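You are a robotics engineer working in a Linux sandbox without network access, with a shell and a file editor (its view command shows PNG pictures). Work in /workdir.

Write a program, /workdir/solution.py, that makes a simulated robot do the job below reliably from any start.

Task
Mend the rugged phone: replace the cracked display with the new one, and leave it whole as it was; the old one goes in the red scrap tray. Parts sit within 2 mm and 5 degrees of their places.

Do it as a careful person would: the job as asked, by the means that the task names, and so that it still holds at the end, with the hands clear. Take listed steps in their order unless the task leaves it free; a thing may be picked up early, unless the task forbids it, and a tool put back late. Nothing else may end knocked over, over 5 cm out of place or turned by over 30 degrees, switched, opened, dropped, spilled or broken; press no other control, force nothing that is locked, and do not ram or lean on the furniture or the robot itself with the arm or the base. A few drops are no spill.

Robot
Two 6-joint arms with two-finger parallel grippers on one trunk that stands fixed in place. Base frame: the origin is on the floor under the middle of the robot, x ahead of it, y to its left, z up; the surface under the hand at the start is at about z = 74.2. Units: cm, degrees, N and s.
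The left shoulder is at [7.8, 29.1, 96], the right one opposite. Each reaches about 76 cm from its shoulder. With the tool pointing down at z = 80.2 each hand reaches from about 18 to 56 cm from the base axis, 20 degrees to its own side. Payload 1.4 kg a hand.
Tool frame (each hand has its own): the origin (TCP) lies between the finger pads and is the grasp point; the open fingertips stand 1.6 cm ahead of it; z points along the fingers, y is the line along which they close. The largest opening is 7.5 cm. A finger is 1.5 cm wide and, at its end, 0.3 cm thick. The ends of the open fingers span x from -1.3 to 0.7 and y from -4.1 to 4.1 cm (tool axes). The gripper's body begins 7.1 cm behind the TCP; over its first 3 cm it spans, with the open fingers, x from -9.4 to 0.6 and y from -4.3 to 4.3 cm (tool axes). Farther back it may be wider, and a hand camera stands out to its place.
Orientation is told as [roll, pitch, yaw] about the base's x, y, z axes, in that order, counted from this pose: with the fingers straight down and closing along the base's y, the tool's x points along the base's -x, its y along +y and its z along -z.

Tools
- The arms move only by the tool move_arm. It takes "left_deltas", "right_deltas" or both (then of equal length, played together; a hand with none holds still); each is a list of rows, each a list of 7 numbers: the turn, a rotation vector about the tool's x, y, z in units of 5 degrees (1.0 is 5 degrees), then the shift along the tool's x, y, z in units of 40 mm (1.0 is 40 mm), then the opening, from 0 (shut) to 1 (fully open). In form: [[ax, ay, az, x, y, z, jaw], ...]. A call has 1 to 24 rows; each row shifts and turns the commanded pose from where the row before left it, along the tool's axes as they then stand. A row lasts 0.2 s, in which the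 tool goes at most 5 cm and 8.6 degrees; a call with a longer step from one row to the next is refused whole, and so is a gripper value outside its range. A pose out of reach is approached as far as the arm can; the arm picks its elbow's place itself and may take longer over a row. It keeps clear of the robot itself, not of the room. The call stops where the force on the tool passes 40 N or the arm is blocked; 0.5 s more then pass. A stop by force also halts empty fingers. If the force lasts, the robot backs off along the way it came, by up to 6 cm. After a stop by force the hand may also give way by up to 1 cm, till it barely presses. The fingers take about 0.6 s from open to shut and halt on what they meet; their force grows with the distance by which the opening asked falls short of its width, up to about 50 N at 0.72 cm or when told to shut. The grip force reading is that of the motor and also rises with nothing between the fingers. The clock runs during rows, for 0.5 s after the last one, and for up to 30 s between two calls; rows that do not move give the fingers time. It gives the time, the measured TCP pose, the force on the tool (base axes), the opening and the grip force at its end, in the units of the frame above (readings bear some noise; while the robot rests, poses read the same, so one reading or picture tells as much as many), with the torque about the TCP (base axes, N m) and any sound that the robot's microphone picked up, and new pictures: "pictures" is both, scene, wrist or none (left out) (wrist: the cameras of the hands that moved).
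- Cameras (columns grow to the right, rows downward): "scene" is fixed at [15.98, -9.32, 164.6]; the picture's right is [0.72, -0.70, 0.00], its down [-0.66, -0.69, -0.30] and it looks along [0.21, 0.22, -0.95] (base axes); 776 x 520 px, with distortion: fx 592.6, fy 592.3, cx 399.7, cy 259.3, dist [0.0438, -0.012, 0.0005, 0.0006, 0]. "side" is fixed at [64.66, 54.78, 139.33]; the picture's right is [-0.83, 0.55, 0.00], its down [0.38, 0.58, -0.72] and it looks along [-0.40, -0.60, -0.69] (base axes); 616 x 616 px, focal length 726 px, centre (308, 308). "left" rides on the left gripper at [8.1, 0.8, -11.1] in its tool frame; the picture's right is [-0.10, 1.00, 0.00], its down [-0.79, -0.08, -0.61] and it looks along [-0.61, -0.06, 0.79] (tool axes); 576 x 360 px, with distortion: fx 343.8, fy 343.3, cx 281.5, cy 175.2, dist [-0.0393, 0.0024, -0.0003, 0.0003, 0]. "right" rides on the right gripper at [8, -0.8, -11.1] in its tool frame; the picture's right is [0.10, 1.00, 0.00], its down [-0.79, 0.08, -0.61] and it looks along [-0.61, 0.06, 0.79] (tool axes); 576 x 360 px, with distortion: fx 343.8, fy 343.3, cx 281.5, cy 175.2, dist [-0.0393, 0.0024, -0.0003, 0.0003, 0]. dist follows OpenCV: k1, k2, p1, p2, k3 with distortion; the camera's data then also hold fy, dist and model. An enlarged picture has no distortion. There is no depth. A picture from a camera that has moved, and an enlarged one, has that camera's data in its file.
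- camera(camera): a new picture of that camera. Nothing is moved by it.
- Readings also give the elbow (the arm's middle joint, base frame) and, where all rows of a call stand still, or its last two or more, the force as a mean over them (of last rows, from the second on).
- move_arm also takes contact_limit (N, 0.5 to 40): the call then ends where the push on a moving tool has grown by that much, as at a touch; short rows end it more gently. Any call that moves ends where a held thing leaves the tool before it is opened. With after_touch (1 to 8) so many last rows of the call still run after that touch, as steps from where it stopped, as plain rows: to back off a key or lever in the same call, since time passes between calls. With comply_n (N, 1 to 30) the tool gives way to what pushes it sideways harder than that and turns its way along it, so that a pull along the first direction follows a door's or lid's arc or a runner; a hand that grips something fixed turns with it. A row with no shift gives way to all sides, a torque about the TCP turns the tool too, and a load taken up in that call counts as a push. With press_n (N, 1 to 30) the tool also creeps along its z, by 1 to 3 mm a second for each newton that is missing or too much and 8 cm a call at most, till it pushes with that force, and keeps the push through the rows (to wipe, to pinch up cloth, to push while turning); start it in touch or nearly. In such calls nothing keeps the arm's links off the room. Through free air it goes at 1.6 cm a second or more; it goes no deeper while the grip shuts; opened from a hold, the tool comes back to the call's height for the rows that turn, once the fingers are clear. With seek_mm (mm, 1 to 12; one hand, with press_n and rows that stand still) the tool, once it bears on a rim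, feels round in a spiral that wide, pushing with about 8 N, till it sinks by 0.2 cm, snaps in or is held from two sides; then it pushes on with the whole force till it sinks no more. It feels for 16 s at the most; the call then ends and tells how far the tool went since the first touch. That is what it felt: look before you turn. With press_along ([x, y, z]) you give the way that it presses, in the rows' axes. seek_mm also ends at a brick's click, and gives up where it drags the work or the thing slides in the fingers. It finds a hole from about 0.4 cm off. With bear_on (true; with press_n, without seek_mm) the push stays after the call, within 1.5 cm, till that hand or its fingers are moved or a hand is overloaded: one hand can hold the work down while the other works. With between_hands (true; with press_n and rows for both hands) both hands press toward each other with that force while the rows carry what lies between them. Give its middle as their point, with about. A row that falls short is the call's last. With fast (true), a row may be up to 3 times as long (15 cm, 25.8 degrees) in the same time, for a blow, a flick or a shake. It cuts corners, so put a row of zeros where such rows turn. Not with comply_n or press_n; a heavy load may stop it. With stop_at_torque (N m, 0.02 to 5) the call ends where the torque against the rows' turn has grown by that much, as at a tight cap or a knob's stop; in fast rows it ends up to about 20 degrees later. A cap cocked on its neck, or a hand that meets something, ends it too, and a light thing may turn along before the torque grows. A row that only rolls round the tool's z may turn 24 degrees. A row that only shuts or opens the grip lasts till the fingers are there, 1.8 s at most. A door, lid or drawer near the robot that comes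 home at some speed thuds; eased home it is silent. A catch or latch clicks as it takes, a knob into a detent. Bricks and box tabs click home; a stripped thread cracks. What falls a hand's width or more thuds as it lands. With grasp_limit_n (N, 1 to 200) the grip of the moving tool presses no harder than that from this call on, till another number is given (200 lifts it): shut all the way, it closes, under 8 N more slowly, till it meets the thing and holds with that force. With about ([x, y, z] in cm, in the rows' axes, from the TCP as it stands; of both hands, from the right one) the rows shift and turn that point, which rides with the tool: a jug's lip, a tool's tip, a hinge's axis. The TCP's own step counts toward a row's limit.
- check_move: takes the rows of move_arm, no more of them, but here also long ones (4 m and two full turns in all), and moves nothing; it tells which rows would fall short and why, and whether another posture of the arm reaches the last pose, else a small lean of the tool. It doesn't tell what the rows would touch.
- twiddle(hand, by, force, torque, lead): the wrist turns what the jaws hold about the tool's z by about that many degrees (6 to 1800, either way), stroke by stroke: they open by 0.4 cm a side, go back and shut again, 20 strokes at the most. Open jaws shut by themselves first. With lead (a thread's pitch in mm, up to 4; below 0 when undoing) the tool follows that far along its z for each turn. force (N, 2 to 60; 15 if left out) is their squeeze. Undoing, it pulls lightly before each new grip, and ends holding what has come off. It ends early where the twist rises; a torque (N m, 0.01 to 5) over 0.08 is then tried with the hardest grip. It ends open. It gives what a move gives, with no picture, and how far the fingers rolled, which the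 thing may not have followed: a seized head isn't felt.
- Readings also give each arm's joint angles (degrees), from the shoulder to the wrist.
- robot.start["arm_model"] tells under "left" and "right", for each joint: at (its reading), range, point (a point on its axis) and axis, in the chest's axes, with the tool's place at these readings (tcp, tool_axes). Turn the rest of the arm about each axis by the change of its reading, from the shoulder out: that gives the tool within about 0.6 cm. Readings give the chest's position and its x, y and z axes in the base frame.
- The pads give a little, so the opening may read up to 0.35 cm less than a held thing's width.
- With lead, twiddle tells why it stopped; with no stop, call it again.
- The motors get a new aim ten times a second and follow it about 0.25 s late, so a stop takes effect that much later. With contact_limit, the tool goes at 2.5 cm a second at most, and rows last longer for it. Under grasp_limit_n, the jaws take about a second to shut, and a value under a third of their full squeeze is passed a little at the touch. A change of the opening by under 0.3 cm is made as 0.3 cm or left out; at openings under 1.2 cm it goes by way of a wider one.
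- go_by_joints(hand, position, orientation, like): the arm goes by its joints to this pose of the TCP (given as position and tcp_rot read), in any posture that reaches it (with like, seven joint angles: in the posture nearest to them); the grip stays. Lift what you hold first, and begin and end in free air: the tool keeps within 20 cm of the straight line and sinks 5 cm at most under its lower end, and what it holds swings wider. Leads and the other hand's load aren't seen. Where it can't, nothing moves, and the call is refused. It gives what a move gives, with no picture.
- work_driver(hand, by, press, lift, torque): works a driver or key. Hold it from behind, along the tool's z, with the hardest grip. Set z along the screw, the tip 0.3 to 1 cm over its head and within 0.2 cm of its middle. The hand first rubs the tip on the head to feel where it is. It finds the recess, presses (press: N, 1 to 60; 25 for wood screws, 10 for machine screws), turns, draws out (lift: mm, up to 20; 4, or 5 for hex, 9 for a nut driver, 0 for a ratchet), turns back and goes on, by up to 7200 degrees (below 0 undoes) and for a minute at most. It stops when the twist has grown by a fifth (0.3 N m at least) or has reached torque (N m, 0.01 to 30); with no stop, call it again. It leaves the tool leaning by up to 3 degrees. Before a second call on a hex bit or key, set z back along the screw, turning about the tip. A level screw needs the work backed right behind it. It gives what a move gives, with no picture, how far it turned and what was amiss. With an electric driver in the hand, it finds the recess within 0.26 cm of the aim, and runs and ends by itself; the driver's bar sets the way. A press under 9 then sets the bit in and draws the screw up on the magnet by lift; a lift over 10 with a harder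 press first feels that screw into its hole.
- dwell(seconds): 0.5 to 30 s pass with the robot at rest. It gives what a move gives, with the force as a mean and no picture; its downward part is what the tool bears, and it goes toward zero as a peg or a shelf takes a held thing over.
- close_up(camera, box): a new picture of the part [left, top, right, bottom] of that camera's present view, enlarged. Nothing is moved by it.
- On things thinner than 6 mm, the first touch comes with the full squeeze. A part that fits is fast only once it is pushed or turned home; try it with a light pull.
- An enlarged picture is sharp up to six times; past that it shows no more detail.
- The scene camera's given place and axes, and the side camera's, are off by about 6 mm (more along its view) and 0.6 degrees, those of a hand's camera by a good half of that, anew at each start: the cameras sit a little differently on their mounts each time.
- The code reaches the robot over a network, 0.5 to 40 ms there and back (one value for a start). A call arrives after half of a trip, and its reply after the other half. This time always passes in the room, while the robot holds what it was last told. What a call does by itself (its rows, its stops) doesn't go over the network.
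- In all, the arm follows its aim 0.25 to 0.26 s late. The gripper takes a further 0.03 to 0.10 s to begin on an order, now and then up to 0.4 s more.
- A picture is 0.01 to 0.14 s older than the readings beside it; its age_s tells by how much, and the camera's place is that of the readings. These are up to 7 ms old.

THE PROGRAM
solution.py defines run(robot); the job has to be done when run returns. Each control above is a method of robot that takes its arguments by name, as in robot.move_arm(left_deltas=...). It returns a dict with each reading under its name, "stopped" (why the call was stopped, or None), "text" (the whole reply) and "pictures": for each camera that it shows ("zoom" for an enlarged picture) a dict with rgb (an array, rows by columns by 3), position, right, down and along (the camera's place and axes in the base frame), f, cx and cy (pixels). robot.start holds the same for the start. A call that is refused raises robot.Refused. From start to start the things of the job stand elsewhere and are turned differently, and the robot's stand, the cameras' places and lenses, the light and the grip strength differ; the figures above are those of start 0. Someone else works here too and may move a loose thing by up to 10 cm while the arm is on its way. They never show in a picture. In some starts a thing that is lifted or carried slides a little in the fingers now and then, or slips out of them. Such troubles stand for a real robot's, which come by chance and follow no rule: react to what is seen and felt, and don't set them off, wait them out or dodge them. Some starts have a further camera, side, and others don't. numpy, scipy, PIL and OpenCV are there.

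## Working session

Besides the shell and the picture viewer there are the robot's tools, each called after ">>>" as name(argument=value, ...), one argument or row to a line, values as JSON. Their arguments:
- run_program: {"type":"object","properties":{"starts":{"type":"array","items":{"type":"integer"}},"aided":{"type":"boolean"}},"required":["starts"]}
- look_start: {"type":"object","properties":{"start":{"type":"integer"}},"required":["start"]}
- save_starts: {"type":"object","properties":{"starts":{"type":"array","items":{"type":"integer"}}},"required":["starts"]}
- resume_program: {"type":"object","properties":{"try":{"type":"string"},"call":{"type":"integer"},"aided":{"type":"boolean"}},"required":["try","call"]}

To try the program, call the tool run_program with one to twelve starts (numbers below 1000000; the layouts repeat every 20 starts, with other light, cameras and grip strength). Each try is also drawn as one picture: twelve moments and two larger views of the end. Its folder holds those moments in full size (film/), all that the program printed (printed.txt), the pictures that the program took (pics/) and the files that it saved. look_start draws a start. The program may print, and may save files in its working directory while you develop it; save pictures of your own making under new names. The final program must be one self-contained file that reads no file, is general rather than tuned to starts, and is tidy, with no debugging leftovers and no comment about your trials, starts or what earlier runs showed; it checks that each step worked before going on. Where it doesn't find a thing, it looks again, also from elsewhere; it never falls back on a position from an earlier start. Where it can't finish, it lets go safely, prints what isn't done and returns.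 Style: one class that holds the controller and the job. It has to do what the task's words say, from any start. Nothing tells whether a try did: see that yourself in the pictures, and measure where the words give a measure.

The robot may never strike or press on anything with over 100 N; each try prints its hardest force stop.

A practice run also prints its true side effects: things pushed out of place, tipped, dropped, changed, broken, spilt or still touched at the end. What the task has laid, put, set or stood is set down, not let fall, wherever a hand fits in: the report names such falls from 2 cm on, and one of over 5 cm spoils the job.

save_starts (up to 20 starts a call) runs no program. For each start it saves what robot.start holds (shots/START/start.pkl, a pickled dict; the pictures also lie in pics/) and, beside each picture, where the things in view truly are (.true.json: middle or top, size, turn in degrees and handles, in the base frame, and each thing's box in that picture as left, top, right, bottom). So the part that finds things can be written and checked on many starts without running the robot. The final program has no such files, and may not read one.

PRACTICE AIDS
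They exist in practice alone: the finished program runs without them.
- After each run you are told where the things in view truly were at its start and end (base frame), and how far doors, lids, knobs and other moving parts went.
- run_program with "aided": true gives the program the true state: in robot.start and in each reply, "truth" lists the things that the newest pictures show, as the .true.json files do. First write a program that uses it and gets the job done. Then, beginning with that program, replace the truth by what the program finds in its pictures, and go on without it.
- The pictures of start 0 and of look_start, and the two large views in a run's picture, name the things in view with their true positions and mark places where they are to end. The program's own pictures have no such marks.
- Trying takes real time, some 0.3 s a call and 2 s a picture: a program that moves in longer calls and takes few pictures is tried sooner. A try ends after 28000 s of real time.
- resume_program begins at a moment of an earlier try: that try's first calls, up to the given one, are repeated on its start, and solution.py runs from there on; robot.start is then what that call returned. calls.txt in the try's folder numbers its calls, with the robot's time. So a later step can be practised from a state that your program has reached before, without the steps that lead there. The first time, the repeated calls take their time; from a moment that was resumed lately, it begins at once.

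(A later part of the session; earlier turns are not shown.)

```bash
cd /workdir; ls; ls dev; wc dev/p1.py dev/p2.py; cat dev/mk.sh; cat dev/harness.py 2>/dev/null | head -150
```

```text
__pycache__
dev
pics
runs
shots
solution.py
start0
ba.py
base.py
ctl0.py
dv.py
e11.py
e12.py
e13.py
e14.py
e15.py
e16.py
e17.py
e18.py
e19.py
e20.py
e21.py
e22.py
e23.py
e24.py
e25.py
e26.py
e27.py
e28.py
e29.py
e30.py
e31.py
e32.py
ed.py
fing.py
geo1.py
geo2.py
hand.py
harness.py
kfit.py
lag.py
lag2.py
mk.sh
mont.py
mv.py
p1.py
p2.py
p2_old.py
plot.py
r.py
res.py
resid.py
search.py
search2.py
t1.py
tab.py
tcal.py
top.py
vis0.py
x1.py
x2.py
  593  3720 28503 dev/p1.py
  826  4771 43046 dev/p2.py
 1419  8491 71549 total
#!/bin/bash
# mk.sh [RUN CALL first-step-text]
cd /workdir; cat dev/p1.py dev/p2.py dev/harness.py > solution.py
if [ -n "$1" ]; then d=$(basename runs/$(printf %03d $1)_*); printf "_run=run\ndef run(robot): _run(robot,'$d/state%04d.pkl','$3')\n" $2 >> solution.py; fi
python3 -m py_compile solution.py; date

# ---- development harness
import pickle, os, time as _time, traceback
np.set_printoptions(precision=2,suppress=True,linewidth=170)
class Proxy:
    def __init__(s,robot,n0=0): s._r=robot; s.n=n0; s.start=robot.start; s.Refused=robot.Refused; s.log=[]; s.pic=None
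    def __getattr__(s,k):
        f=getattr(s._r,k)
        def g(**kw):
            s.n+=1; r=f(**kw)
            if k in('camera','close_up'):
                p=r['pictures']['zoom' if k=='close_up' else kw['camera']]; cv2.imwrite(f'v{s.n:04d}.png',p['rgb'][:,:,::-1]); s.pic=(s.n,kw['camera'],{a:b for a,b in p.items() if a!='rgb'})
            elif k!='check_move':
                s.log.append(dict(n=s.n,kw=kw,rep={a:b for a,b in r.items() if a not in('pictures','truth','text')}))
                if 'heard' in r['text']: note('HEARD',r['text'].split('heard:')[1].strip()[:60])
                if r['stopped']: note('STOPPED',r['stopped'])
                if 'out of reach' in r['text']: note('REACH',r['text'].split('out of reach')[1][20:170])
            elif 'would fall short' in r['text']: note('CHECK',r['text'][:200].replace('\n',' '))
            return r
        return g
_track=track; TRACKS=[]; PROXY=[]; LOG=open('dev.txt','w')
def note(*a): print(f'[{PROXY[0].n}]',*a,file=LOG,flush=True)
def strip(scene): return {k:dict(on=v['on'],pose=v['pose'],w=None) for k,v in scene.items()}
def sh(r): return ' '.join(f"{k.split()[0][:4]}:{v[0]}/{v[1]:.2f}" for k,v in r.items() if v[0])
def track(view,scene,names,spreads,search=0):
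    before=strip(scene); r=_track(view,scene,names,spreads,search); m=PROXY[1]
    TRACKS.append(dict(pic=PROXY[0].pic,before=before,after=strip(scene),names=names,spreads=spreads,search=search,r=r,w={h:m.opening(h) for h in m.arm}))
    note('   see',view['camera'][0],sh(r),*[f"{k[:5]}{gap(inv(before[k]['pose'])@scene[k]['pose'],np.eye(4))}" for k in spreads if k!='body' and spreads[k][0]>.01]); return r
def snapshot(m):
    pickle.dump({k:v for k,v in m.__dict__.items() if k not in('robot','reply','arm','steps')},open(f'state{m.robot.n:04d}.pkl','wb'))
def wrap(name,after=None):
    f=getattr(Mender,name)
    def g(m,*a,**k):
        n=m.robot.n
        try: r=f(m,*a,**k)
        except RuntimeError as e:
            if not hasattr(e,'told'): note('TROUBLE in',name,e); e.told=1
            raise
        if after:
            s=after(m,r,*a)
            if s: note(' ',name,s)
        return r
    setattr(Mender,name,g)
def xyh(T): return np.array([*T[:3,3],heading(T)])
wrap('grasp',lambda m,r,h,n,G:f"{n} w={m.opening(h)} lean {np.degrees(np.arcsin(G[0,2])):.0f} held {gap(G@m.things[n]['pose'],np.eye(4))}")
wrap('grip',lambda m,r,h,o,*a:f'w={m.opening(h)}' if o==0 else '')
wrap('lay',lambda m,r,h,n,T:f'{n} {xyh(T)} -> {xyh(m.where(n))}')
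wrap('seek',lambda m,r,h,n,*a:f'{n} {xyh(m.where(n))}')
wrap('calibrate',lambda m,r,h:f'{h} {m.in_camera[h][:3,3]}')
wrap('hold_down',lambda m,r,w:f"tip {apply(inv(m.where('body'))@m.tool('right'),[0,0,1.6])} want {apply(inv(m.where('body'))@w[2],[0,0,1.6])} F {m.reply['right_ft_force']}")
wrap('lower',lambda m,r,h,z:' '.join(f'{n} {m.off_seat(n)}' for n in m.on(h)))
wrap('align',lambda m,r,n,s:f'{n} {s}')
wrap('press',lambda m,r,n,f:f"{n} {n in m.snapped} {m.off_seat(n)}")
wrap('check_seat',lambda m,r,n:f'{n} {m.off_seat(n)}')
wrap('measure_hold',lambda m,r,n:f"{n} {gap(m.things[n]['pose'],np.eye(4))[:3]}")
for _n in('command','glide','see_phone','expect','find_room','plan_pull','fit','park','take','mount','remove'): wrap(_n)
_persist=Mender.persist
def persist(m,step,*a):
    snapshot(m); note('=====',step.__name__ if step.__name__!='g' else '',*a,f't={m.reply["time_s"]:.0f}'); n=m.robot.n
    if STOP and STOP(step,a,m): raise SystemExit
    r=_persist(m,step,*a); print(n,*a,'ok' if r else 'FAILED',m.attempt or '',end='; '); return r
Mender.persist=persist; STOP=None
def begin(robot,state=None,n0=0):
    if state: n0=int(state[-8:-4])
    p=Proxy(robot,n0); m=Mender(p); PROXY[:]=[p,m]
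    if state:
        m.__dict__.update(pickle.load(open('/workdir/runs/'+state,'rb')))
        for k,t in m.things.items(): t['shape']=THINGS[k].get('seated' if t['on']=='body' else 'shape',THINGS[k]['shape'])
    return m
def finish(m): pickle.dump(dict(calls=m.robot.log,tracks=TRACKS),open('log.pkl','wb'))
def run(robot,state=None,first=None):
    m=begin(robot,state)
    if first:
        steps=m.steps(); i=[k for k,s in enumerate(steps) if first in s[0]][0]; m.steps=lambda:steps[i:]
    try: m.mend()
    except SystemExit: pass
    finally: finish(m); print('calls',m.robot.n,'t',m.reply['time_s'])
```

```bash
cd /workdir; cat dev/p1.py
```

```text
"""Replace the cracked display of a rugged phone.

The left hand takes the phone apart and builds it up again. The right hand holds the phone down
while the snap fits are pulled off, and lays the old display in the scrap tray. Every grasp and
every fit is steered by matching the parts' edges in the hand camera's pictures.
Units are cm, degrees and N. A pose is a 4 x 4 matrix.
"""
import itertools

import cv2
import numpy as np
from scipy.ndimage import maximum_filter1d
from scipy.spatial import ConvexHull
from scipy.spatial.transform import Rotation


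# ---------------------------------------------------------------- geometry

DOWN = np.diag([-1., 1., -1.])      # the tool's axes with the fingers straight down


def pose(place=(0, 0, 0), axes=None):
    T = np.eye(4)
    T[:3, 3] = place
    if axes is not None:
        T[:3, :3] = axes
    return T


def turn(x=0., y=0., z=0.):
    return Rotation.from_euler('xyz', [x, y, z], degrees=True).as_matrix()


def rise(height):
    return pose([0, 0, height])


def inv(T):
    return pose(-T[:3, :3].T @ T[:3, 3], T[:3, :3].T)


def apply(T, points):
    return np.asarray(points) @ T[:3, :3].T + T[:3, 3]


def twist(v):
    return pose(v[:3], Rotation.from_rotvec(v[3:], degrees=True).as_matrix())


def gap(A, B):
    """The shift and the rotation vector that lead from pose B to pose A."""
    turned = Rotation.from_matrix(A[:3, :3] @ B[:3, :3].T).as_rotvec(degrees=True)
    return np.r_[A[:3, 3] - B[:3, 3], turned]


def stepped(T, v):
    return pose(T[:3, 3] + v[:3], twist(v)[:3, :3] @ T[:3, :3])


def between(A, B, step, angle):
    """Evenly spaced poses from just after A up to B."""
    v = gap(B, A)
    count = max(1, int(np.ceil(max(np.linalg.norm(v[:3]) / step, np.linalg.norm(v[3:]) / angle))))
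    return [stepped(A, v * (i + 1) / count) for i in range(count)]


def heading(T):
    return np.degrees(np.arctan2(T[1, 0], T[0, 0]))


def flat(x, y, z, yaw):
    return pose([x, y, z], turn(z=yaw))


def corners(x, y, z):
    return np.array(list(itertools.product(x, y, z)), float)


def sphere(count):
    """Directions spread evenly over a sphere, and the six along the axes."""
    z, angle = np.linspace(-1, 1, count), np.arange(count) * np.pi * (3 - 5 ** .5)
    return np.r_[np.c_[np.sqrt(1 - z ** 2) * np.cos(angle), np.sqrt(1 - z ** 2) * np.sin(angle), z], np.eye(3), -np.eye(3)]


DIRECTIONS = sphere(1500).astype(np.float32)


def extents(T, pieces):
    """Where each convex piece begins and ends along each of the directions."""
    along = [apply(T, piece).astype(np.float32) @ DIRECTIONS.T for piece in pieces]
    return np.array([(a.min(0), a.max(0)) for a in along])


def clearance(these, those):
    """The narrowest gap between two sets of pieces, given by their extents."""
    return (those[:, None, 0] - these[None, :, 1]).max(2).min()


# ---------------------------------------------------------------- the arms

JOINTS = [0, 1, 3, 4, 5, 6]                         # the six joints among the seven readings
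STIFFNESS = np.array([80., 80, 80, 10, 10, 10])     # N m per radian
BACKLASH = np.array([.1, 0, 0, .07, .09, .12])      # degrees by which a link trails its motor
FRICTION = [[.46, 1.35, .85, .66, .66, .6],         # degrees by which a joint trails, going up
            [.46, 1.85, 1.1, .68, .72, .62]]        # and going down


def arm_model(start, hand):
    model = start['arm_model'][hand]
    chest = pose(start['chest position'], np.array(start['chest axes']).T)
    axis = np.array(model['axis'])[JOINTS] @ chest[:3, :3].T
    tool = pose(model['tcp'], Rotation.from_matrix(np.array(model['tool_axes']).T).as_matrix())
    return dict(at=np.array(model['at'])[JOINTS], range=np.array(model['range'])[JOINTS],
                point=apply(chest, np.array(model['point'])[JOINTS]),
                axis=axis / np.linalg.norm(axis, axis=1)[:, None], tool=chest @ tool)


def chain(arm, q):
    """The tool's pose, and a point on each joint's axis and its direction."""
    turns = Rotation.from_rotvec(arm['axis'] * (q - arm['at'])[:, None], degrees=True).as_matrix()
    T, points, axes = np.eye(4), [], []
    for point, axis, R in zip(arm['point'], arm['axis'], turns):
        points.append(apply(T, point))
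        axes.append(T[:3, :3] @ axis)
        T = T @ pose(point - R @ point, R)
    return T @ arm['tool'], np.array(points), np.array(axes)


def forward(arm, q):
    return chain(arm, q)[0]


def jacobian(arm, q):
    T, points, axes = chain(arm, q)
    return np.vstack([np.radians(np.cross(axes, T[:3, 3] - points)).T, axes.T])


def inverse(arm, T, q):
    """Joint angles near q that give the pose T, or None."""
    q = np.array(q, float)
    for _ in range(25):
        error = gap(T, forward(arm, q))
        if np.abs(error).max() < 1e-3:
            return q
        J = jacobian(arm, q)
        step = np.linalg.solve(J.T @ J + 1e-5 * np.eye(6), J.T @ error)
        q += step * min(1, 25 / np.abs(step).max())
        q[2] = max(q[2], 15)
    return None


def posture(arm, T):
    """The elbow-up joint angles that give the pose T, or None if a joint would be near its end."""
    wrist = apply(T, [-4.4, 0, -16.6]) - arm['point'][0]
    swing = -np.degrees(np.arctan2(wrist[1], wrist[0]))
    q = inverse(arm, T, [swing, 40, 85, 45, 90, 0])
    if q is None:
        return None
    q[5] = (q[5] + 180) % 360 - 180
    inside = (q > arm['range'][:, 0] + 5) & (q < arm['range'][:, 1] - 5)
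    return q if inside.all() and q[2] > 35 else None


def pushing(arm, q, force):
    """The commanded pose that makes the soft joints, standing at q, push with this force."""
    torque = np.degrees(jacobian(arm, q)[:3].T @ force) / 100
    return forward(arm, q + np.degrees(torque / STIFFNESS))


# ---------------------------------------------------------------- what the things look like

# Colour, and how much darker and brighter than that it may appear next to its neighbours.
MATERIALS = dict(
    mat=((118, 138, 120), .7, 1.05), blue=((38, 61, 102), .65, 1.2), yellow=((148, 151, 44), .55, 1.1),
    orange=((203, 97, 28), .4, 1.1), grey=((88, 90, 88), .55, 1.4), black=((22, 22, 22), .5, 1.5),
    glass=((16, 16, 16), .4, 14), metal=((130, 132, 130), .45, 1.8), deck=((95, 96, 94), .8, 1.3),
    cell=((52, 52, 52), .8, 1.15), board=((30, 88, 48), .7, 1.2), red=((150, 52, 48), .5, 1.3),
    finger=((42, 42, 42), .6, 1.2))
NAMES = list(MATERIALS)
MAT, METAL, BLACK, GLASS, FINGER = map(NAMES.index, ('mat', 'metal', 'black', 'glass', 'finger'))


def tones(rgb):
    """Brightness, red against green and yellow against blue, on a log scale."""
    r, g, b = np.moveaxis(np.log(np.asarray(rgb, np.float32) + 14), -1, 0)
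    return np.stack([(r + g + b) / 5, r - g, (r + g) / 2 - b], -1)


TONE = tones([colour for colour, _, _ in MATERIALS.values()])
BRIGHTNESS = tones([[np.multiply(colour, k) for k in span] for colour, *span in MATERIALS.values()])[..., 0]


def block(material, x, y, z, radius=0., edges=True, step=.22):
    """An upright block with rounded corners: its bounding planes and points along its edges."""
    middle = np.array([np.mean(x), np.mean(y), np.mean(z)])
    core = np.array([np.ptp(x), np.ptp(y), np.ptp(z)]) / 2 - [radius, radius, 0]
    around = np.arange(16) * np.pi / 8
    normals = np.r_[np.c_[np.cos(around), np.sin(around), 0 * around], [[0, 0, 1], [0, 0, -1]]]
    offsets = normals @ middle + np.abs(normals) @ core + radius * (normals[:, 2] == 0)
    points, tangents = [], []
    for k in range(4 if edges else 0):
        out = turn(z=90 * k)[:, 0].round()
        along = np.array([-out[1], out[0], 0])
        depth, half = abs(out @ core), abs(along @ core)
        count = int(2 * half / step)
        rim = [(out * (depth + radius) + along * half * (2 * (i + .5) / count - 1), out) for i in range(count)]
        count = int(np.ceil(2.4 * radius / step))
        for angle in (np.arange(count) + .5) / max(count, 1) * np.pi / 2:
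            normal = out * np.cos(angle) + along * np.sin(angle)
            rim.append((out * depth + along * half + normal * radius, normal))
        for (point, normal), level in itertools.product(rim, (core[2], -core[2])[:1 + (core[2] > .03)]):
            points.append(middle + point + [0, 0, level])
            tangents.append([-normal[1], normal[0], 0])
    return dict(material=NAMES.index(material), normals=normals, offsets=offsets, corners=corners(x, y, z),
                points=np.reshape(points, (-1, 3)), tangents=np.reshape(tangents, (-1, 3)))


def lump(material, points):
    """A convex body that hides what lies behind it."""
    planes = np.resize(np.unique(ConvexHull(points).equations.round(5), axis=0), (18, 4))
    return dict(material=NAMES.index(material), normals=planes[:, :3], offsets=-planes[:, 3], corners=points,
                points=np.zeros((0, 3)), tangents=np.zeros((0, 3)))


def span(half):
    return -half, half


def fixture_shape():
    shape = [block('blue', span(9.18), span(4.535), (0, .83), .79),
             block('black', span(5.2), span(1.9), (.83, 1.4), edges=False),
             lump('yellow', [[x, y, z] for x, y in ((7.5, -1.1), (7.5, 1.1), (8.9, 0)) for z in (.7, .85)])]
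    for a, b in itertools.product((1, -1), repeat=2):
        shape += [block('black', (a * 5.75, a * 7.73), (b * 2.955, b * 3.38), (.83, 1.81)),
                  block('black', (a * 7.29, a * 7.73), (b * 1.18, b * 3.38), (.83, 1.81)),
                  block('metal', (a * 8.2, a * 8.9), (b * 3.55, b * 4.25), (.83, .98), .35, edges=False)]
    return shape


def body_shape():
    shape = [block('black', span(7.2), span(2.845), (1.39, 2.42), .5),
             block('deck', span(7.2), span(2.845), (2.42, 2.43), .5),
             block('cell', (-4.5, 1.38), span(2.), (2.43, 2.44), .3),
             block('board', (2.08, 4.59), span(2.), (2.43, 2.44), .2),
             block('orange', (5.21, 5.62), span(1.72), (2.43, 2.44))]
    for a in (1, -1):
        shape += [block('black', (a * 5.69, a * 6.555), span(2.4), (2.43, 2.55)),
                  block('black', span(4.98), (a * 2.52, a * 2.665), (2.43, 2.56))]
        shape += [block('metal', (a * 5.85, a * 6.15), (b * 1.45, b * 1.75), (2.55, 2.86), .15, edges=False)
                  for b in (1, -1)]
    return shape


def display_shape(seated=False):
    """In the phone, its polished sides mirror the dark rails."""
    shape = [block('metal', span(5.19), span(2.5), (0, .45), .3, edges=False),
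             block('glass', span(5.19), span(2.505), (.45, .47), .3),
             block('orange', (5, 5.65), span(1.72), (0, .08)),
             block('metal', (-5.65, -5), span(1.72), (0, .08))]
    return shape + [block('glass', span(4.95), span(2.505), (0, .45), edges=False)] * seated


def bracket_shape(seated=False):
    """On the mat, the mat shows in its holes and in its polished sides."""
    return [block('metal', span(.52), span(2.2), (0 if seated else .37, .39), step=.15)] + [
        block('cell' if seated else 'mat', span(.205), (b * 1.395, b * 1.805), (.39, .4), .205, step=.12) for b in (1, -1)]


def bezel_shape():
    shape = []
    for a in (1, -1):
        shape += [block('yellow', span(6.7), (a * 2.29, a * 3.005), (.66, .68)),
                  block('yellow', span(6.7), (a * 2.72, a * 3.005), (0, .66)),
                  block('yellow', (a * 4.98, a * 6.7), span(2.5), (.66, .68)),
                  block('yellow', (a * 6.2, a * 7.2), span(3.005), (0, .68), .5),
                  block('black', (a * 5.36, a * 5.52), span(.8), (.68, .7), edges=False)]
    return shape


def bumper_shape(material, end):
    return [block(material, span(.835), span(3.275), (.98, 1.33), .18),
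            block(material, (end * .6, end * .86), span(3.065), (0, .98))] + [
        block(material, (-end * .85, end * .86), (b * 3.065, b * 3.305), (0, .98)) for b in (1, -1)]


def tray_shape():
    shape = [block('red', span(8.), span(5.5), (0, .4), .9)]
    for a in (1, -1):
        shape += [block('red', span(7.4), (a * 5.2, a * 5.5), (.4, 2.4)),
                  block('red', (a * 7.7, a * 8.), span(4.9), (.4, 2.4))]
    return shape


def rest_shape():
    return [block('black', span(3.4), span(2.), (0, 1.1), edges=False)]


def hand_pieces(hand, opening, margin=0.):
    """The corners of the convex pieces of a hand: fingers from the tips up, body, wrist and camera."""
    levels = [(1.6 + margin, -.45, .3), (.2, -1.75, .65), (-2, -3.7, 1.6), (-5.2, -6.2, 2.6), (-6.2, -9.4, 3.5),
              (-7.3, -9.4, 3.5)]
    pieces = [np.array([[x, side * y, z] for z, back, thick in pair for x in (back - margin, .65 + margin)
                        for y in (opening / 2 - margin, opening / 2 + thick + margin)])
              for pair in zip(levels, levels[1:]) for side in (1, -1)]
    side = 1 if hand == 'left' else -1
    camera = pose([8.1, .8 * side, -11.1], turn(y=-37.6))
    return pieces + [corners((-9.4 - margin, .65 + margin), span(4.3 + margin), (-10.1, -7.1 + margin)),
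                     corners((-7.4, -1.4), span(3), (-22, -10)),
                     apply(camera, corners(span(1.3), span(1.3), (-2.6, -.4)))]


def hand_shape(hand, opening, margin):
    return [lump('finger', piece) for piece in hand_pieces(hand, opening, margin)]


def finger_outline(opening):
    """Points along the fingers' outline as the hand camera sees it, and their tangents."""
    lines = [((-1.711, .006, .2), (-.504, .016, 1.618), 8), ((-.504, .016, 1.618), (.6, .016, 1.608), 8),
             ((.62, .14, 1.6), (.62, .22, 1.6), 4), ((.65, .271, 1.55), (.65, .55, 0), 12)]
    points, tangents = [], []
    for side, (a, b, count) in itertools.product((1, -1), lines):
        a, b = (np.add(end, [0, opening / 2, 0]) * [1, side, 1] for end in (a, b))
        points += list(np.linspace(a + .12 * (b - a), b - .12 * (b - a), count))
        tangents += [(a - b) * side] * count
    return np.array(points), np.array(tangents)


# ---------------------------------------------------------------- matching edges in a picture

def make_view(picture):
    """A picture without distortion, with its camera's data."""
    rgb, f = picture['rgb'], picture['f']
    centre = np.array([picture['cx'], picture['cy']]) - .5
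    if 'dist' in picture:
        lens = [np.array([[f, 0, centre[0]], [0, fy, centre[1]], [0, 0, 1]]) for fy in (picture['fy'], f)]
        rgb = cv2.undistort(rgb, lens[0], np.array(picture['dist']), None, lens[1])
    axes = Rotation.from_matrix(np.c_[picture['right'], picture['down'], picture['along']]).as_matrix()
    return dict(rgb=rgb.astype(np.float32), f=f, centre=centre, size=np.array(rgb.shape[1::-1]),
                pose=pose(picture['position'], axes))


def pixels(view, points):
    return points[..., :2] / np.maximum(points[..., 2:], 1e-3) * view['f'] + view['centre']


def read_at(image, uv):
    uv = uv.astype(np.float32)
    return cv2.remap(image, uv[..., 0], uv[..., 1], cv2.INTER_LINEAR, borderMode=cv2.BORDER_REPLICATE)


def placed(scene, name):
    """The pose of a node of a scene in the frame of the scene's root."""
    return placed(scene, scene[name]['on']) @ scene[name]['pose'] if name in scene else np.eye(4)


def cast(view, scene, uv):
    """The depth and the material of what each pixel shows; the mat where it shows nothing else."""
    rays = np.c_[(uv - view['centre']) / view['f'], np.ones(len(uv))].astype(np.float32)
    depth, material = np.full(len(uv), 1e3), np.zeros(len(uv), int)
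    for name, node in scene.items():
        T = placed(scene, name)
        for solid in node.get('shape', ()):
            normals = solid['normals'] @ T[:3, :3].T
            slope = normals.astype(np.float32) @ rays.T + 1e-9
            reach = (solid['offsets'] + normals @ T[:3, 3]).astype(np.float32)[:, None] / slope
            enter, leave = np.where(slope < 0, reach, -1e3).max(0), np.where(slope > 0, reach, 1e3).min(0)
            hit = (0 < enter) & (enter < leave) & (enter < depth - 1e-3)
            depth[hit], material[hit] = enter[hit], solid['material']
    return depth, material


def project_edges(view, T, points, tangents):
    uv = pixels(view, apply(T, points))
    along = pixels(view, apply(T, points + .01 * tangents)) - uv
    along /= np.linalg.norm(along, axis=1)[:, None] + 1e-9
    return dict(points=points, at=apply(T, points), uv=uv, normal=np.c_[-along[:, 1], along[:, 0]],
                lengthwise=np.abs(tangents[:, 0]) > np.abs(tangents[:, 1]))


def chosen(samples, keep):
    return {key: value[keep] for key, value in samples.items()}


def visible_edges(view, scene, names):
    """The points on these things' edges that show as a border between two materials."""
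    found = []
    for name in names:
        points, tangents = (np.concatenate([solid[key] for solid in scene[name]['shape']])
                            for key in ('points', 'tangents'))
        found.append(dict(project_edges(view, placed(scene, name), points, tangents),
                          name=np.full(len(points), name)))
    S = {key: np.concatenate([part[key] for part in found]) for key in found[0]}
    S = chosen(S, (S['at'][:, 2] > 1) & (S['uv'] > 5).all(1) & (S['uv'] < view['size'] - 6).all(1))
    beside = S['uv'] + np.array([-3.5, -1, 1, 3.5])[:, None, None] * S['normal']
    depth, material = (a.reshape(4, -1) for a in cast(view, scene, beside.reshape(-1, 2)))
    S['a'], S['b'] = material[1], material[2]
    in_front = (np.abs(depth[1:3] - S['at'][:, 2]) < .08 + 4 * S['at'][:, 2] / view['f']).any(0)
    border = (material[0] == S['a']) & (S['a'] != S['b']) & (S['b'] == material[3])
    dark = np.isin(material, (BLACK, GLASS)).all(0)
    return chosen(S, in_front & border & ~dark & (material != FINGER).all(0))


def by_tint(S):
    """The samples between metal and mat, which differ in tint but not reliably in brightness."""
    return ((np.minimum(S['a'], S['b']) == MAT) & (np.maximum(S['a'], S['b']) == METAL))[:, None, None]


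def likeness(S, change):
    """How much each change of tone looks like the border between its sample's two materials."""
    a, b = S['a'][:, None], S['b'][:, None]
    change = np.where(by_tint(S), change * [0, 2, 1], change)
    expected = np.broadcast_to(TONE[b] - TONE[a], change.shape).copy()
    size = np.clip(np.linalg.norm(expected, axis=-1), .25, .6)
    expected[..., 0] = np.clip(change[..., 0], BRIGHTNESS[b, 0] - BRIGHTNESS[a, 1], BRIGHTNESS[b, 1] - BRIGHTNESS[a, 0])
    along = (change * expected).sum(-1) / (np.linalg.norm(expected, axis=-1) + 1e-3)
    cosine = along / (np.linalg.norm(change, axis=-1) + .01)
    return np.sqrt(np.clip(along / size, 0, 1.3)) * np.clip(cosine, 0, 1) ** 3


def find_edges(view, S, reach):
    """Search across each sample for its border; gives where it is and how good it looks."""
    if not len(S['uv']):
        return S['uv'], np.zeros(0)
    steps = np.arange(-reach - 4, reach + 4.01, .5)
    line = S['uv'][:, None] + steps[:, None] * S['normal'][:, None]
    profile = sum(read_at(view['rgb'], line + k * S['normal'][:, None, ::-1] * [1, -1]) for k in (-1.5, 0, 1.5)) / 3
    tone = tones(profile)
    score = likeness(S, tone[:, 12:-4] - tone[:, 4:-12])
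    best = (score * (1 - .35 * (steps[8:-8] / reach) ** 2)).argmax(1)
    rows = np.arange(len(best))
    quality = score[rows, best]
    profile = np.where(by_tint(S), 100 * tone * [0, 1, 0], profile)
    for _ in range(2):
        window = profile[rows[:, None], best[:, None] + np.arange(2, 15)]
        before, after = window[:, :2].mean(1, keepdims=True), window[:, -2:].mean(1, keepdims=True)
        share = ((window - before) * (after - before)).sum(2) / (((after - before) ** 2).sum(2) + 1e-3)
        offset = steps[best + 8] + (.5 - np.clip(share[:, 1:-1], -.2, 1.2)).sum(1) / 2
        best = np.clip(np.round((offset + reach) * 2).astype(int), 0, score.shape[1] - 1)
    return S['uv'] + offset[:, None] * S['normal'], quality


def find_shifts(view, S, axes, reach, scale=3):
    """The few shifts along the first two of these axes, up to reach, under which the samples match best.
    Lengthwise and crosswise edges count alike, however many there are of each."""
    if not len(S['uv']):
        return []
    small = cv2.resize(view['rgb'], None, fx=1 / scale, fy=1 / scale, interpolation=cv2.INTER_AREA)
    small = cv2.GaussianBlur(tones(small), (0, 0), .7)
    step = max(scale * np.median(S['at'][:, 2]) / view['f'], reach / 30)
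    grid = np.arange(-(reach // step), reach // step + 1) * step
    shifts = np.stack(np.meshgrid(grid, grid), -1).reshape(-1, 2) @ axes[:, :2].T
    groups = [np.flatnonzero(S['lengthwise'] == kind) for kind in (False, True)]
    S = chosen(S, np.concatenate([rows[::len(rows) // 80 + 1] for rows in groups]))
    uv = pixels(view, S['at'][:, None] + shifts)
    sides = [read_at(small, (uv + k * S['normal'][:, None] + .5) / scale - .5) for k in (-4, 4)]
    inside = ((uv > 0) & (uv < view['size'])).all(-1)
    score = np.where(inside, likeness(S, sides[1] - sides[0]), .2).mean(0)
    distance = np.linalg.norm(shifts, axis=1)
    score *= 1 - .15 * (distance / reach) ** 2
    best = []
    for _ in range(3):
        best.append(shifts[score.argmax()])
        score[np.linalg.norm(shifts - best[-1], axis=1) < 4 * step] = 0
    return best


def adjust(view, scene, priors, S, seen, quality, tolerance):
    """Move the scene's free nodes so that the samples fall on the borders seen; gives the misses."""
    def carried_by(name, node):
        return name == node or name in scene and carried_by(scene[name]['on'], node)

    groups = {name: S['name'] == name for name in set(S['name'])}
    for _ in range(5):
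        points = np.zeros_like(S['points'])
        for name, rows in groups.items():
            points[rows] = apply(placed(scene, name), S['points'][rows])
        miss = ((pixels(view, points) - seen) * S['normal']).sum(1)
        depth = points[:, 2:]
        slope = np.c_[S['normal'], -(S['normal'] * points[:, :2] / depth).sum(1)] * view['f'] / depth
        columns, drift = [], []
        for node, (start, spread) in priors.items():
            T = placed(scene, node)
            rows = np.isin(S['name'], [name for name in groups if carried_by(name, node)])
            lever = np.radians(np.cross(points - T[:3, 3], slope))
            columns.append(np.c_[slope @ T[:3, :3], lever @ T[:3, :3]] * rows[:, None])
            drift.append(gap(inv(start) @ scene[node]['pose'], np.eye(4)))
        J = np.hstack(columns)
        firmness = 1 / np.concatenate([spread for _, spread in priors.values()]) ** 2
        weight = (quality > .4) * quality / (1 + (miss / tolerance) ** 2) ** 2 / (1.5 * tolerance) ** 2
        step = -np.linalg.solve(J.T @ (J * weight[:, None]) + np.diag(firmness),
                                J.T @ (weight * miss) + firmness * np.concatenate(drift))
        for node, v in zip(priors, step.reshape(-1, 6)):
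            scene[node]['pose'] = scene[node]['pose'] @ twist(v)
    return miss


def track(view, scene, names, spreads, search=0):
    """Fit the nodes named in spreads, each within its six spreads, to the edges of the named things.

    The things may be as far off as search. Gives each thing's number of visible edge points and the
    share of them that match."""
    def fit(start, shift):
        for node in priors:
            scene[node]['pose'] = start[node]
        if shift.any():
            S = visible_edges(view, scene, names)
            adjust(view, scene, priors, S, pixels(view, S['at'] + shift), np.ones(len(S['uv'])), 8.)
        for reach in (12, 7, 4, 3):
            S = visible_edges(view, scene, names)
            seen, quality = find_edges(view, S, reach)
            miss = adjust(view, scene, priors, S, seen, quality, max(1., reach / 3))
        good = (quality > .4) & (np.abs(miss) < 1.3)
        shares = [good[S['lengthwise'] == kind].sum() / ((S['lengthwise'] == kind).sum() + 3) for kind in (False, True)]
        return np.mean(shares), good, S['name'], {node: scene[node]['pose'] for node in priors}

    priors = {node: (scene[node]['pose'], np.array(spread, float)) for node, spread in spreads.items()}
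    best = (0, np.zeros(0, bool), np.zeros(0, str), {node: scene[node]['pose'] for node in priors})
    for reach in (search, max(search, .6)):
        start, axes = best[3], placed(scene, names[0])[:3, :3]
        for shift in find_shifts(view, visible_edges(view, scene, names), axes, reach) if reach else [np.zeros(3)]:
            if best[0] < .82:
                best = max(best, fit(start, shift), key=lambda result: result[0])
        for node in priors:
            scene[node]['pose'] = best[3][node]
        if best[0] >= .82:
            break
    _, good, owner, _ = best
    return {name: ((owner == name).sum(), good[owner == name].sum() / max(1, (owner == name).sum())) for name in names}


# ---------------------------------------------------------------- the bench from above

BENCH = 74.2                # the height of the mat
CELL = .2
GRID = np.stack(np.meshgrid(np.arange(12, 68, CELL), np.arange(-44, 56, CELL), indexing='ij'), -1)


def overhead(view, scene, height):
    """The tones of a picture on a level plane of the bench, relative to the mat's, and where they can be seen."""
    points = apply(placed(scene, 'bench'), np.dstack([GRID, np.full(GRID.shape[:2], height)]))
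    uv = pixels(view, points)
    clear = ((uv > 3) & (uv < view['size'] - 4)).all(-1)[::3, ::3]
    clear[clear] = cast(view, scene, uv[::3, ::3][clear])[0] >= 1e3
    clear = cv2.erode(clear.astype(np.uint8), np.ones((3, 3)))
    clear = cv2.resize(clear, uv.shape[1::-1], interpolation=cv2.INTER_NEAREST) > 0
    rgb = read_at(cv2.GaussianBlur(view['rgb'], (0, 0), .8), uv)
    tint = tones(rgb)[..., 1:]
    greenish = clear & (np.linalg.norm(tint - TONE[MAT, 1:], axis=-1) < .2) & (rgb[..., 1] > 50)
    if greenish.sum() < 1000:
        return tones(rgb), clear & False
    mat = greenish & (tint[..., 0] <= np.percentile(tint[greenish, 0], 20))
    for _ in range(3):
        mat = greenish & (np.linalg.norm(tint - np.median(tint[mat], axis=0), axis=-1) < .07)
    return tones(rgb * np.array(MATERIALS['mat'][0]) / np.median(rgb[mat], axis=0)), clear


def resemblance(tone, material):
    """How much each tone looks like a material, from 0 to 1."""
    tint = TONE[material, 1:]
    off_tint = np.linalg.norm(tone[..., 1:] - tint, axis=-1) / (.07 + .3 * max(0, np.linalg.norm(tint) - .2))
    off_light = (tone[..., 0] - np.clip(tone[..., 0], *BRIGHTNESS[material])) / .2
    return np.exp(-(off_tint ** 2 + off_light ** 2) / 2)


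def from_above(things, radius):
    """The materials that these things show from above, ringed by mat; -1 elsewhere."""
    steps = np.arange(-round(radius / CELL), round(radius / CELL) + 1)
    uv = np.stack(np.meshgrid(steps, -steps, indexing='ij'), -1).reshape(-1, 2)
    scene = dict(things, bench=dict(on='camera', pose=pose([0, 0, 200], np.diag([1., -1, -1]))))
    depth, material = (a.reshape(len(steps), -1) for a in cast(dict(f=200 / CELL, centre=0), scene, uv))
    away = cv2.distanceTransform((depth >= 1e3).astype(np.uint8), cv2.DIST_L2, 3) * CELL
    return np.where((away == 0) | (away > .5) & (away < 1.5), material, -1).astype(np.float32)


def best_places(template, tone, clear):
    """The few places and headings, best first, at which the bench looks like the template."""
    materials = [m for m in np.unique(template).astype(int) if m >= 0 and (template == m).sum() > 20]
    looks = {m: np.where(clear, resemblance(tone, m), .3).astype(np.float32) for m in materials}
    weight = {m: np.sqrt((template == m).sum()) for m in materials if m != MAT}
    middle, yaws, scores = (len(template) - 1) / 2, np.arange(-90, 90, 7.5), []
    for yaw in yaws:
        turned = cv2.warpAffine(template, cv2.getRotationMatrix2D((middle, middle), yaw, 1), template.shape,
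                                flags=cv2.INTER_NEAREST, borderValue=-1)
        mean = {m: cv2.filter2D(looks[m], -1, (turned == m) / np.float32((turned == m).sum()),
                                borderType=cv2.BORDER_CONSTANT) for m in materials}
        scores.append(mean[MAT] ** 2 * sum(mean[m] * weight[m] for m in weight) / sum(weight.values()))
    best, score = np.argmax(scores, 0), np.max(scores, 0)
    found = []
    while score.max() > .2 and len(found) < 3:
        cell = np.unravel_index(score.argmax(), score.shape)
        found.append((*GRID[cell], yaws[best[cell]], score[cell]))
        score[np.linalg.norm(GRID - GRID[cell], axis=-1) < 2 + middle * CELL / 2] = 0
    return found
```

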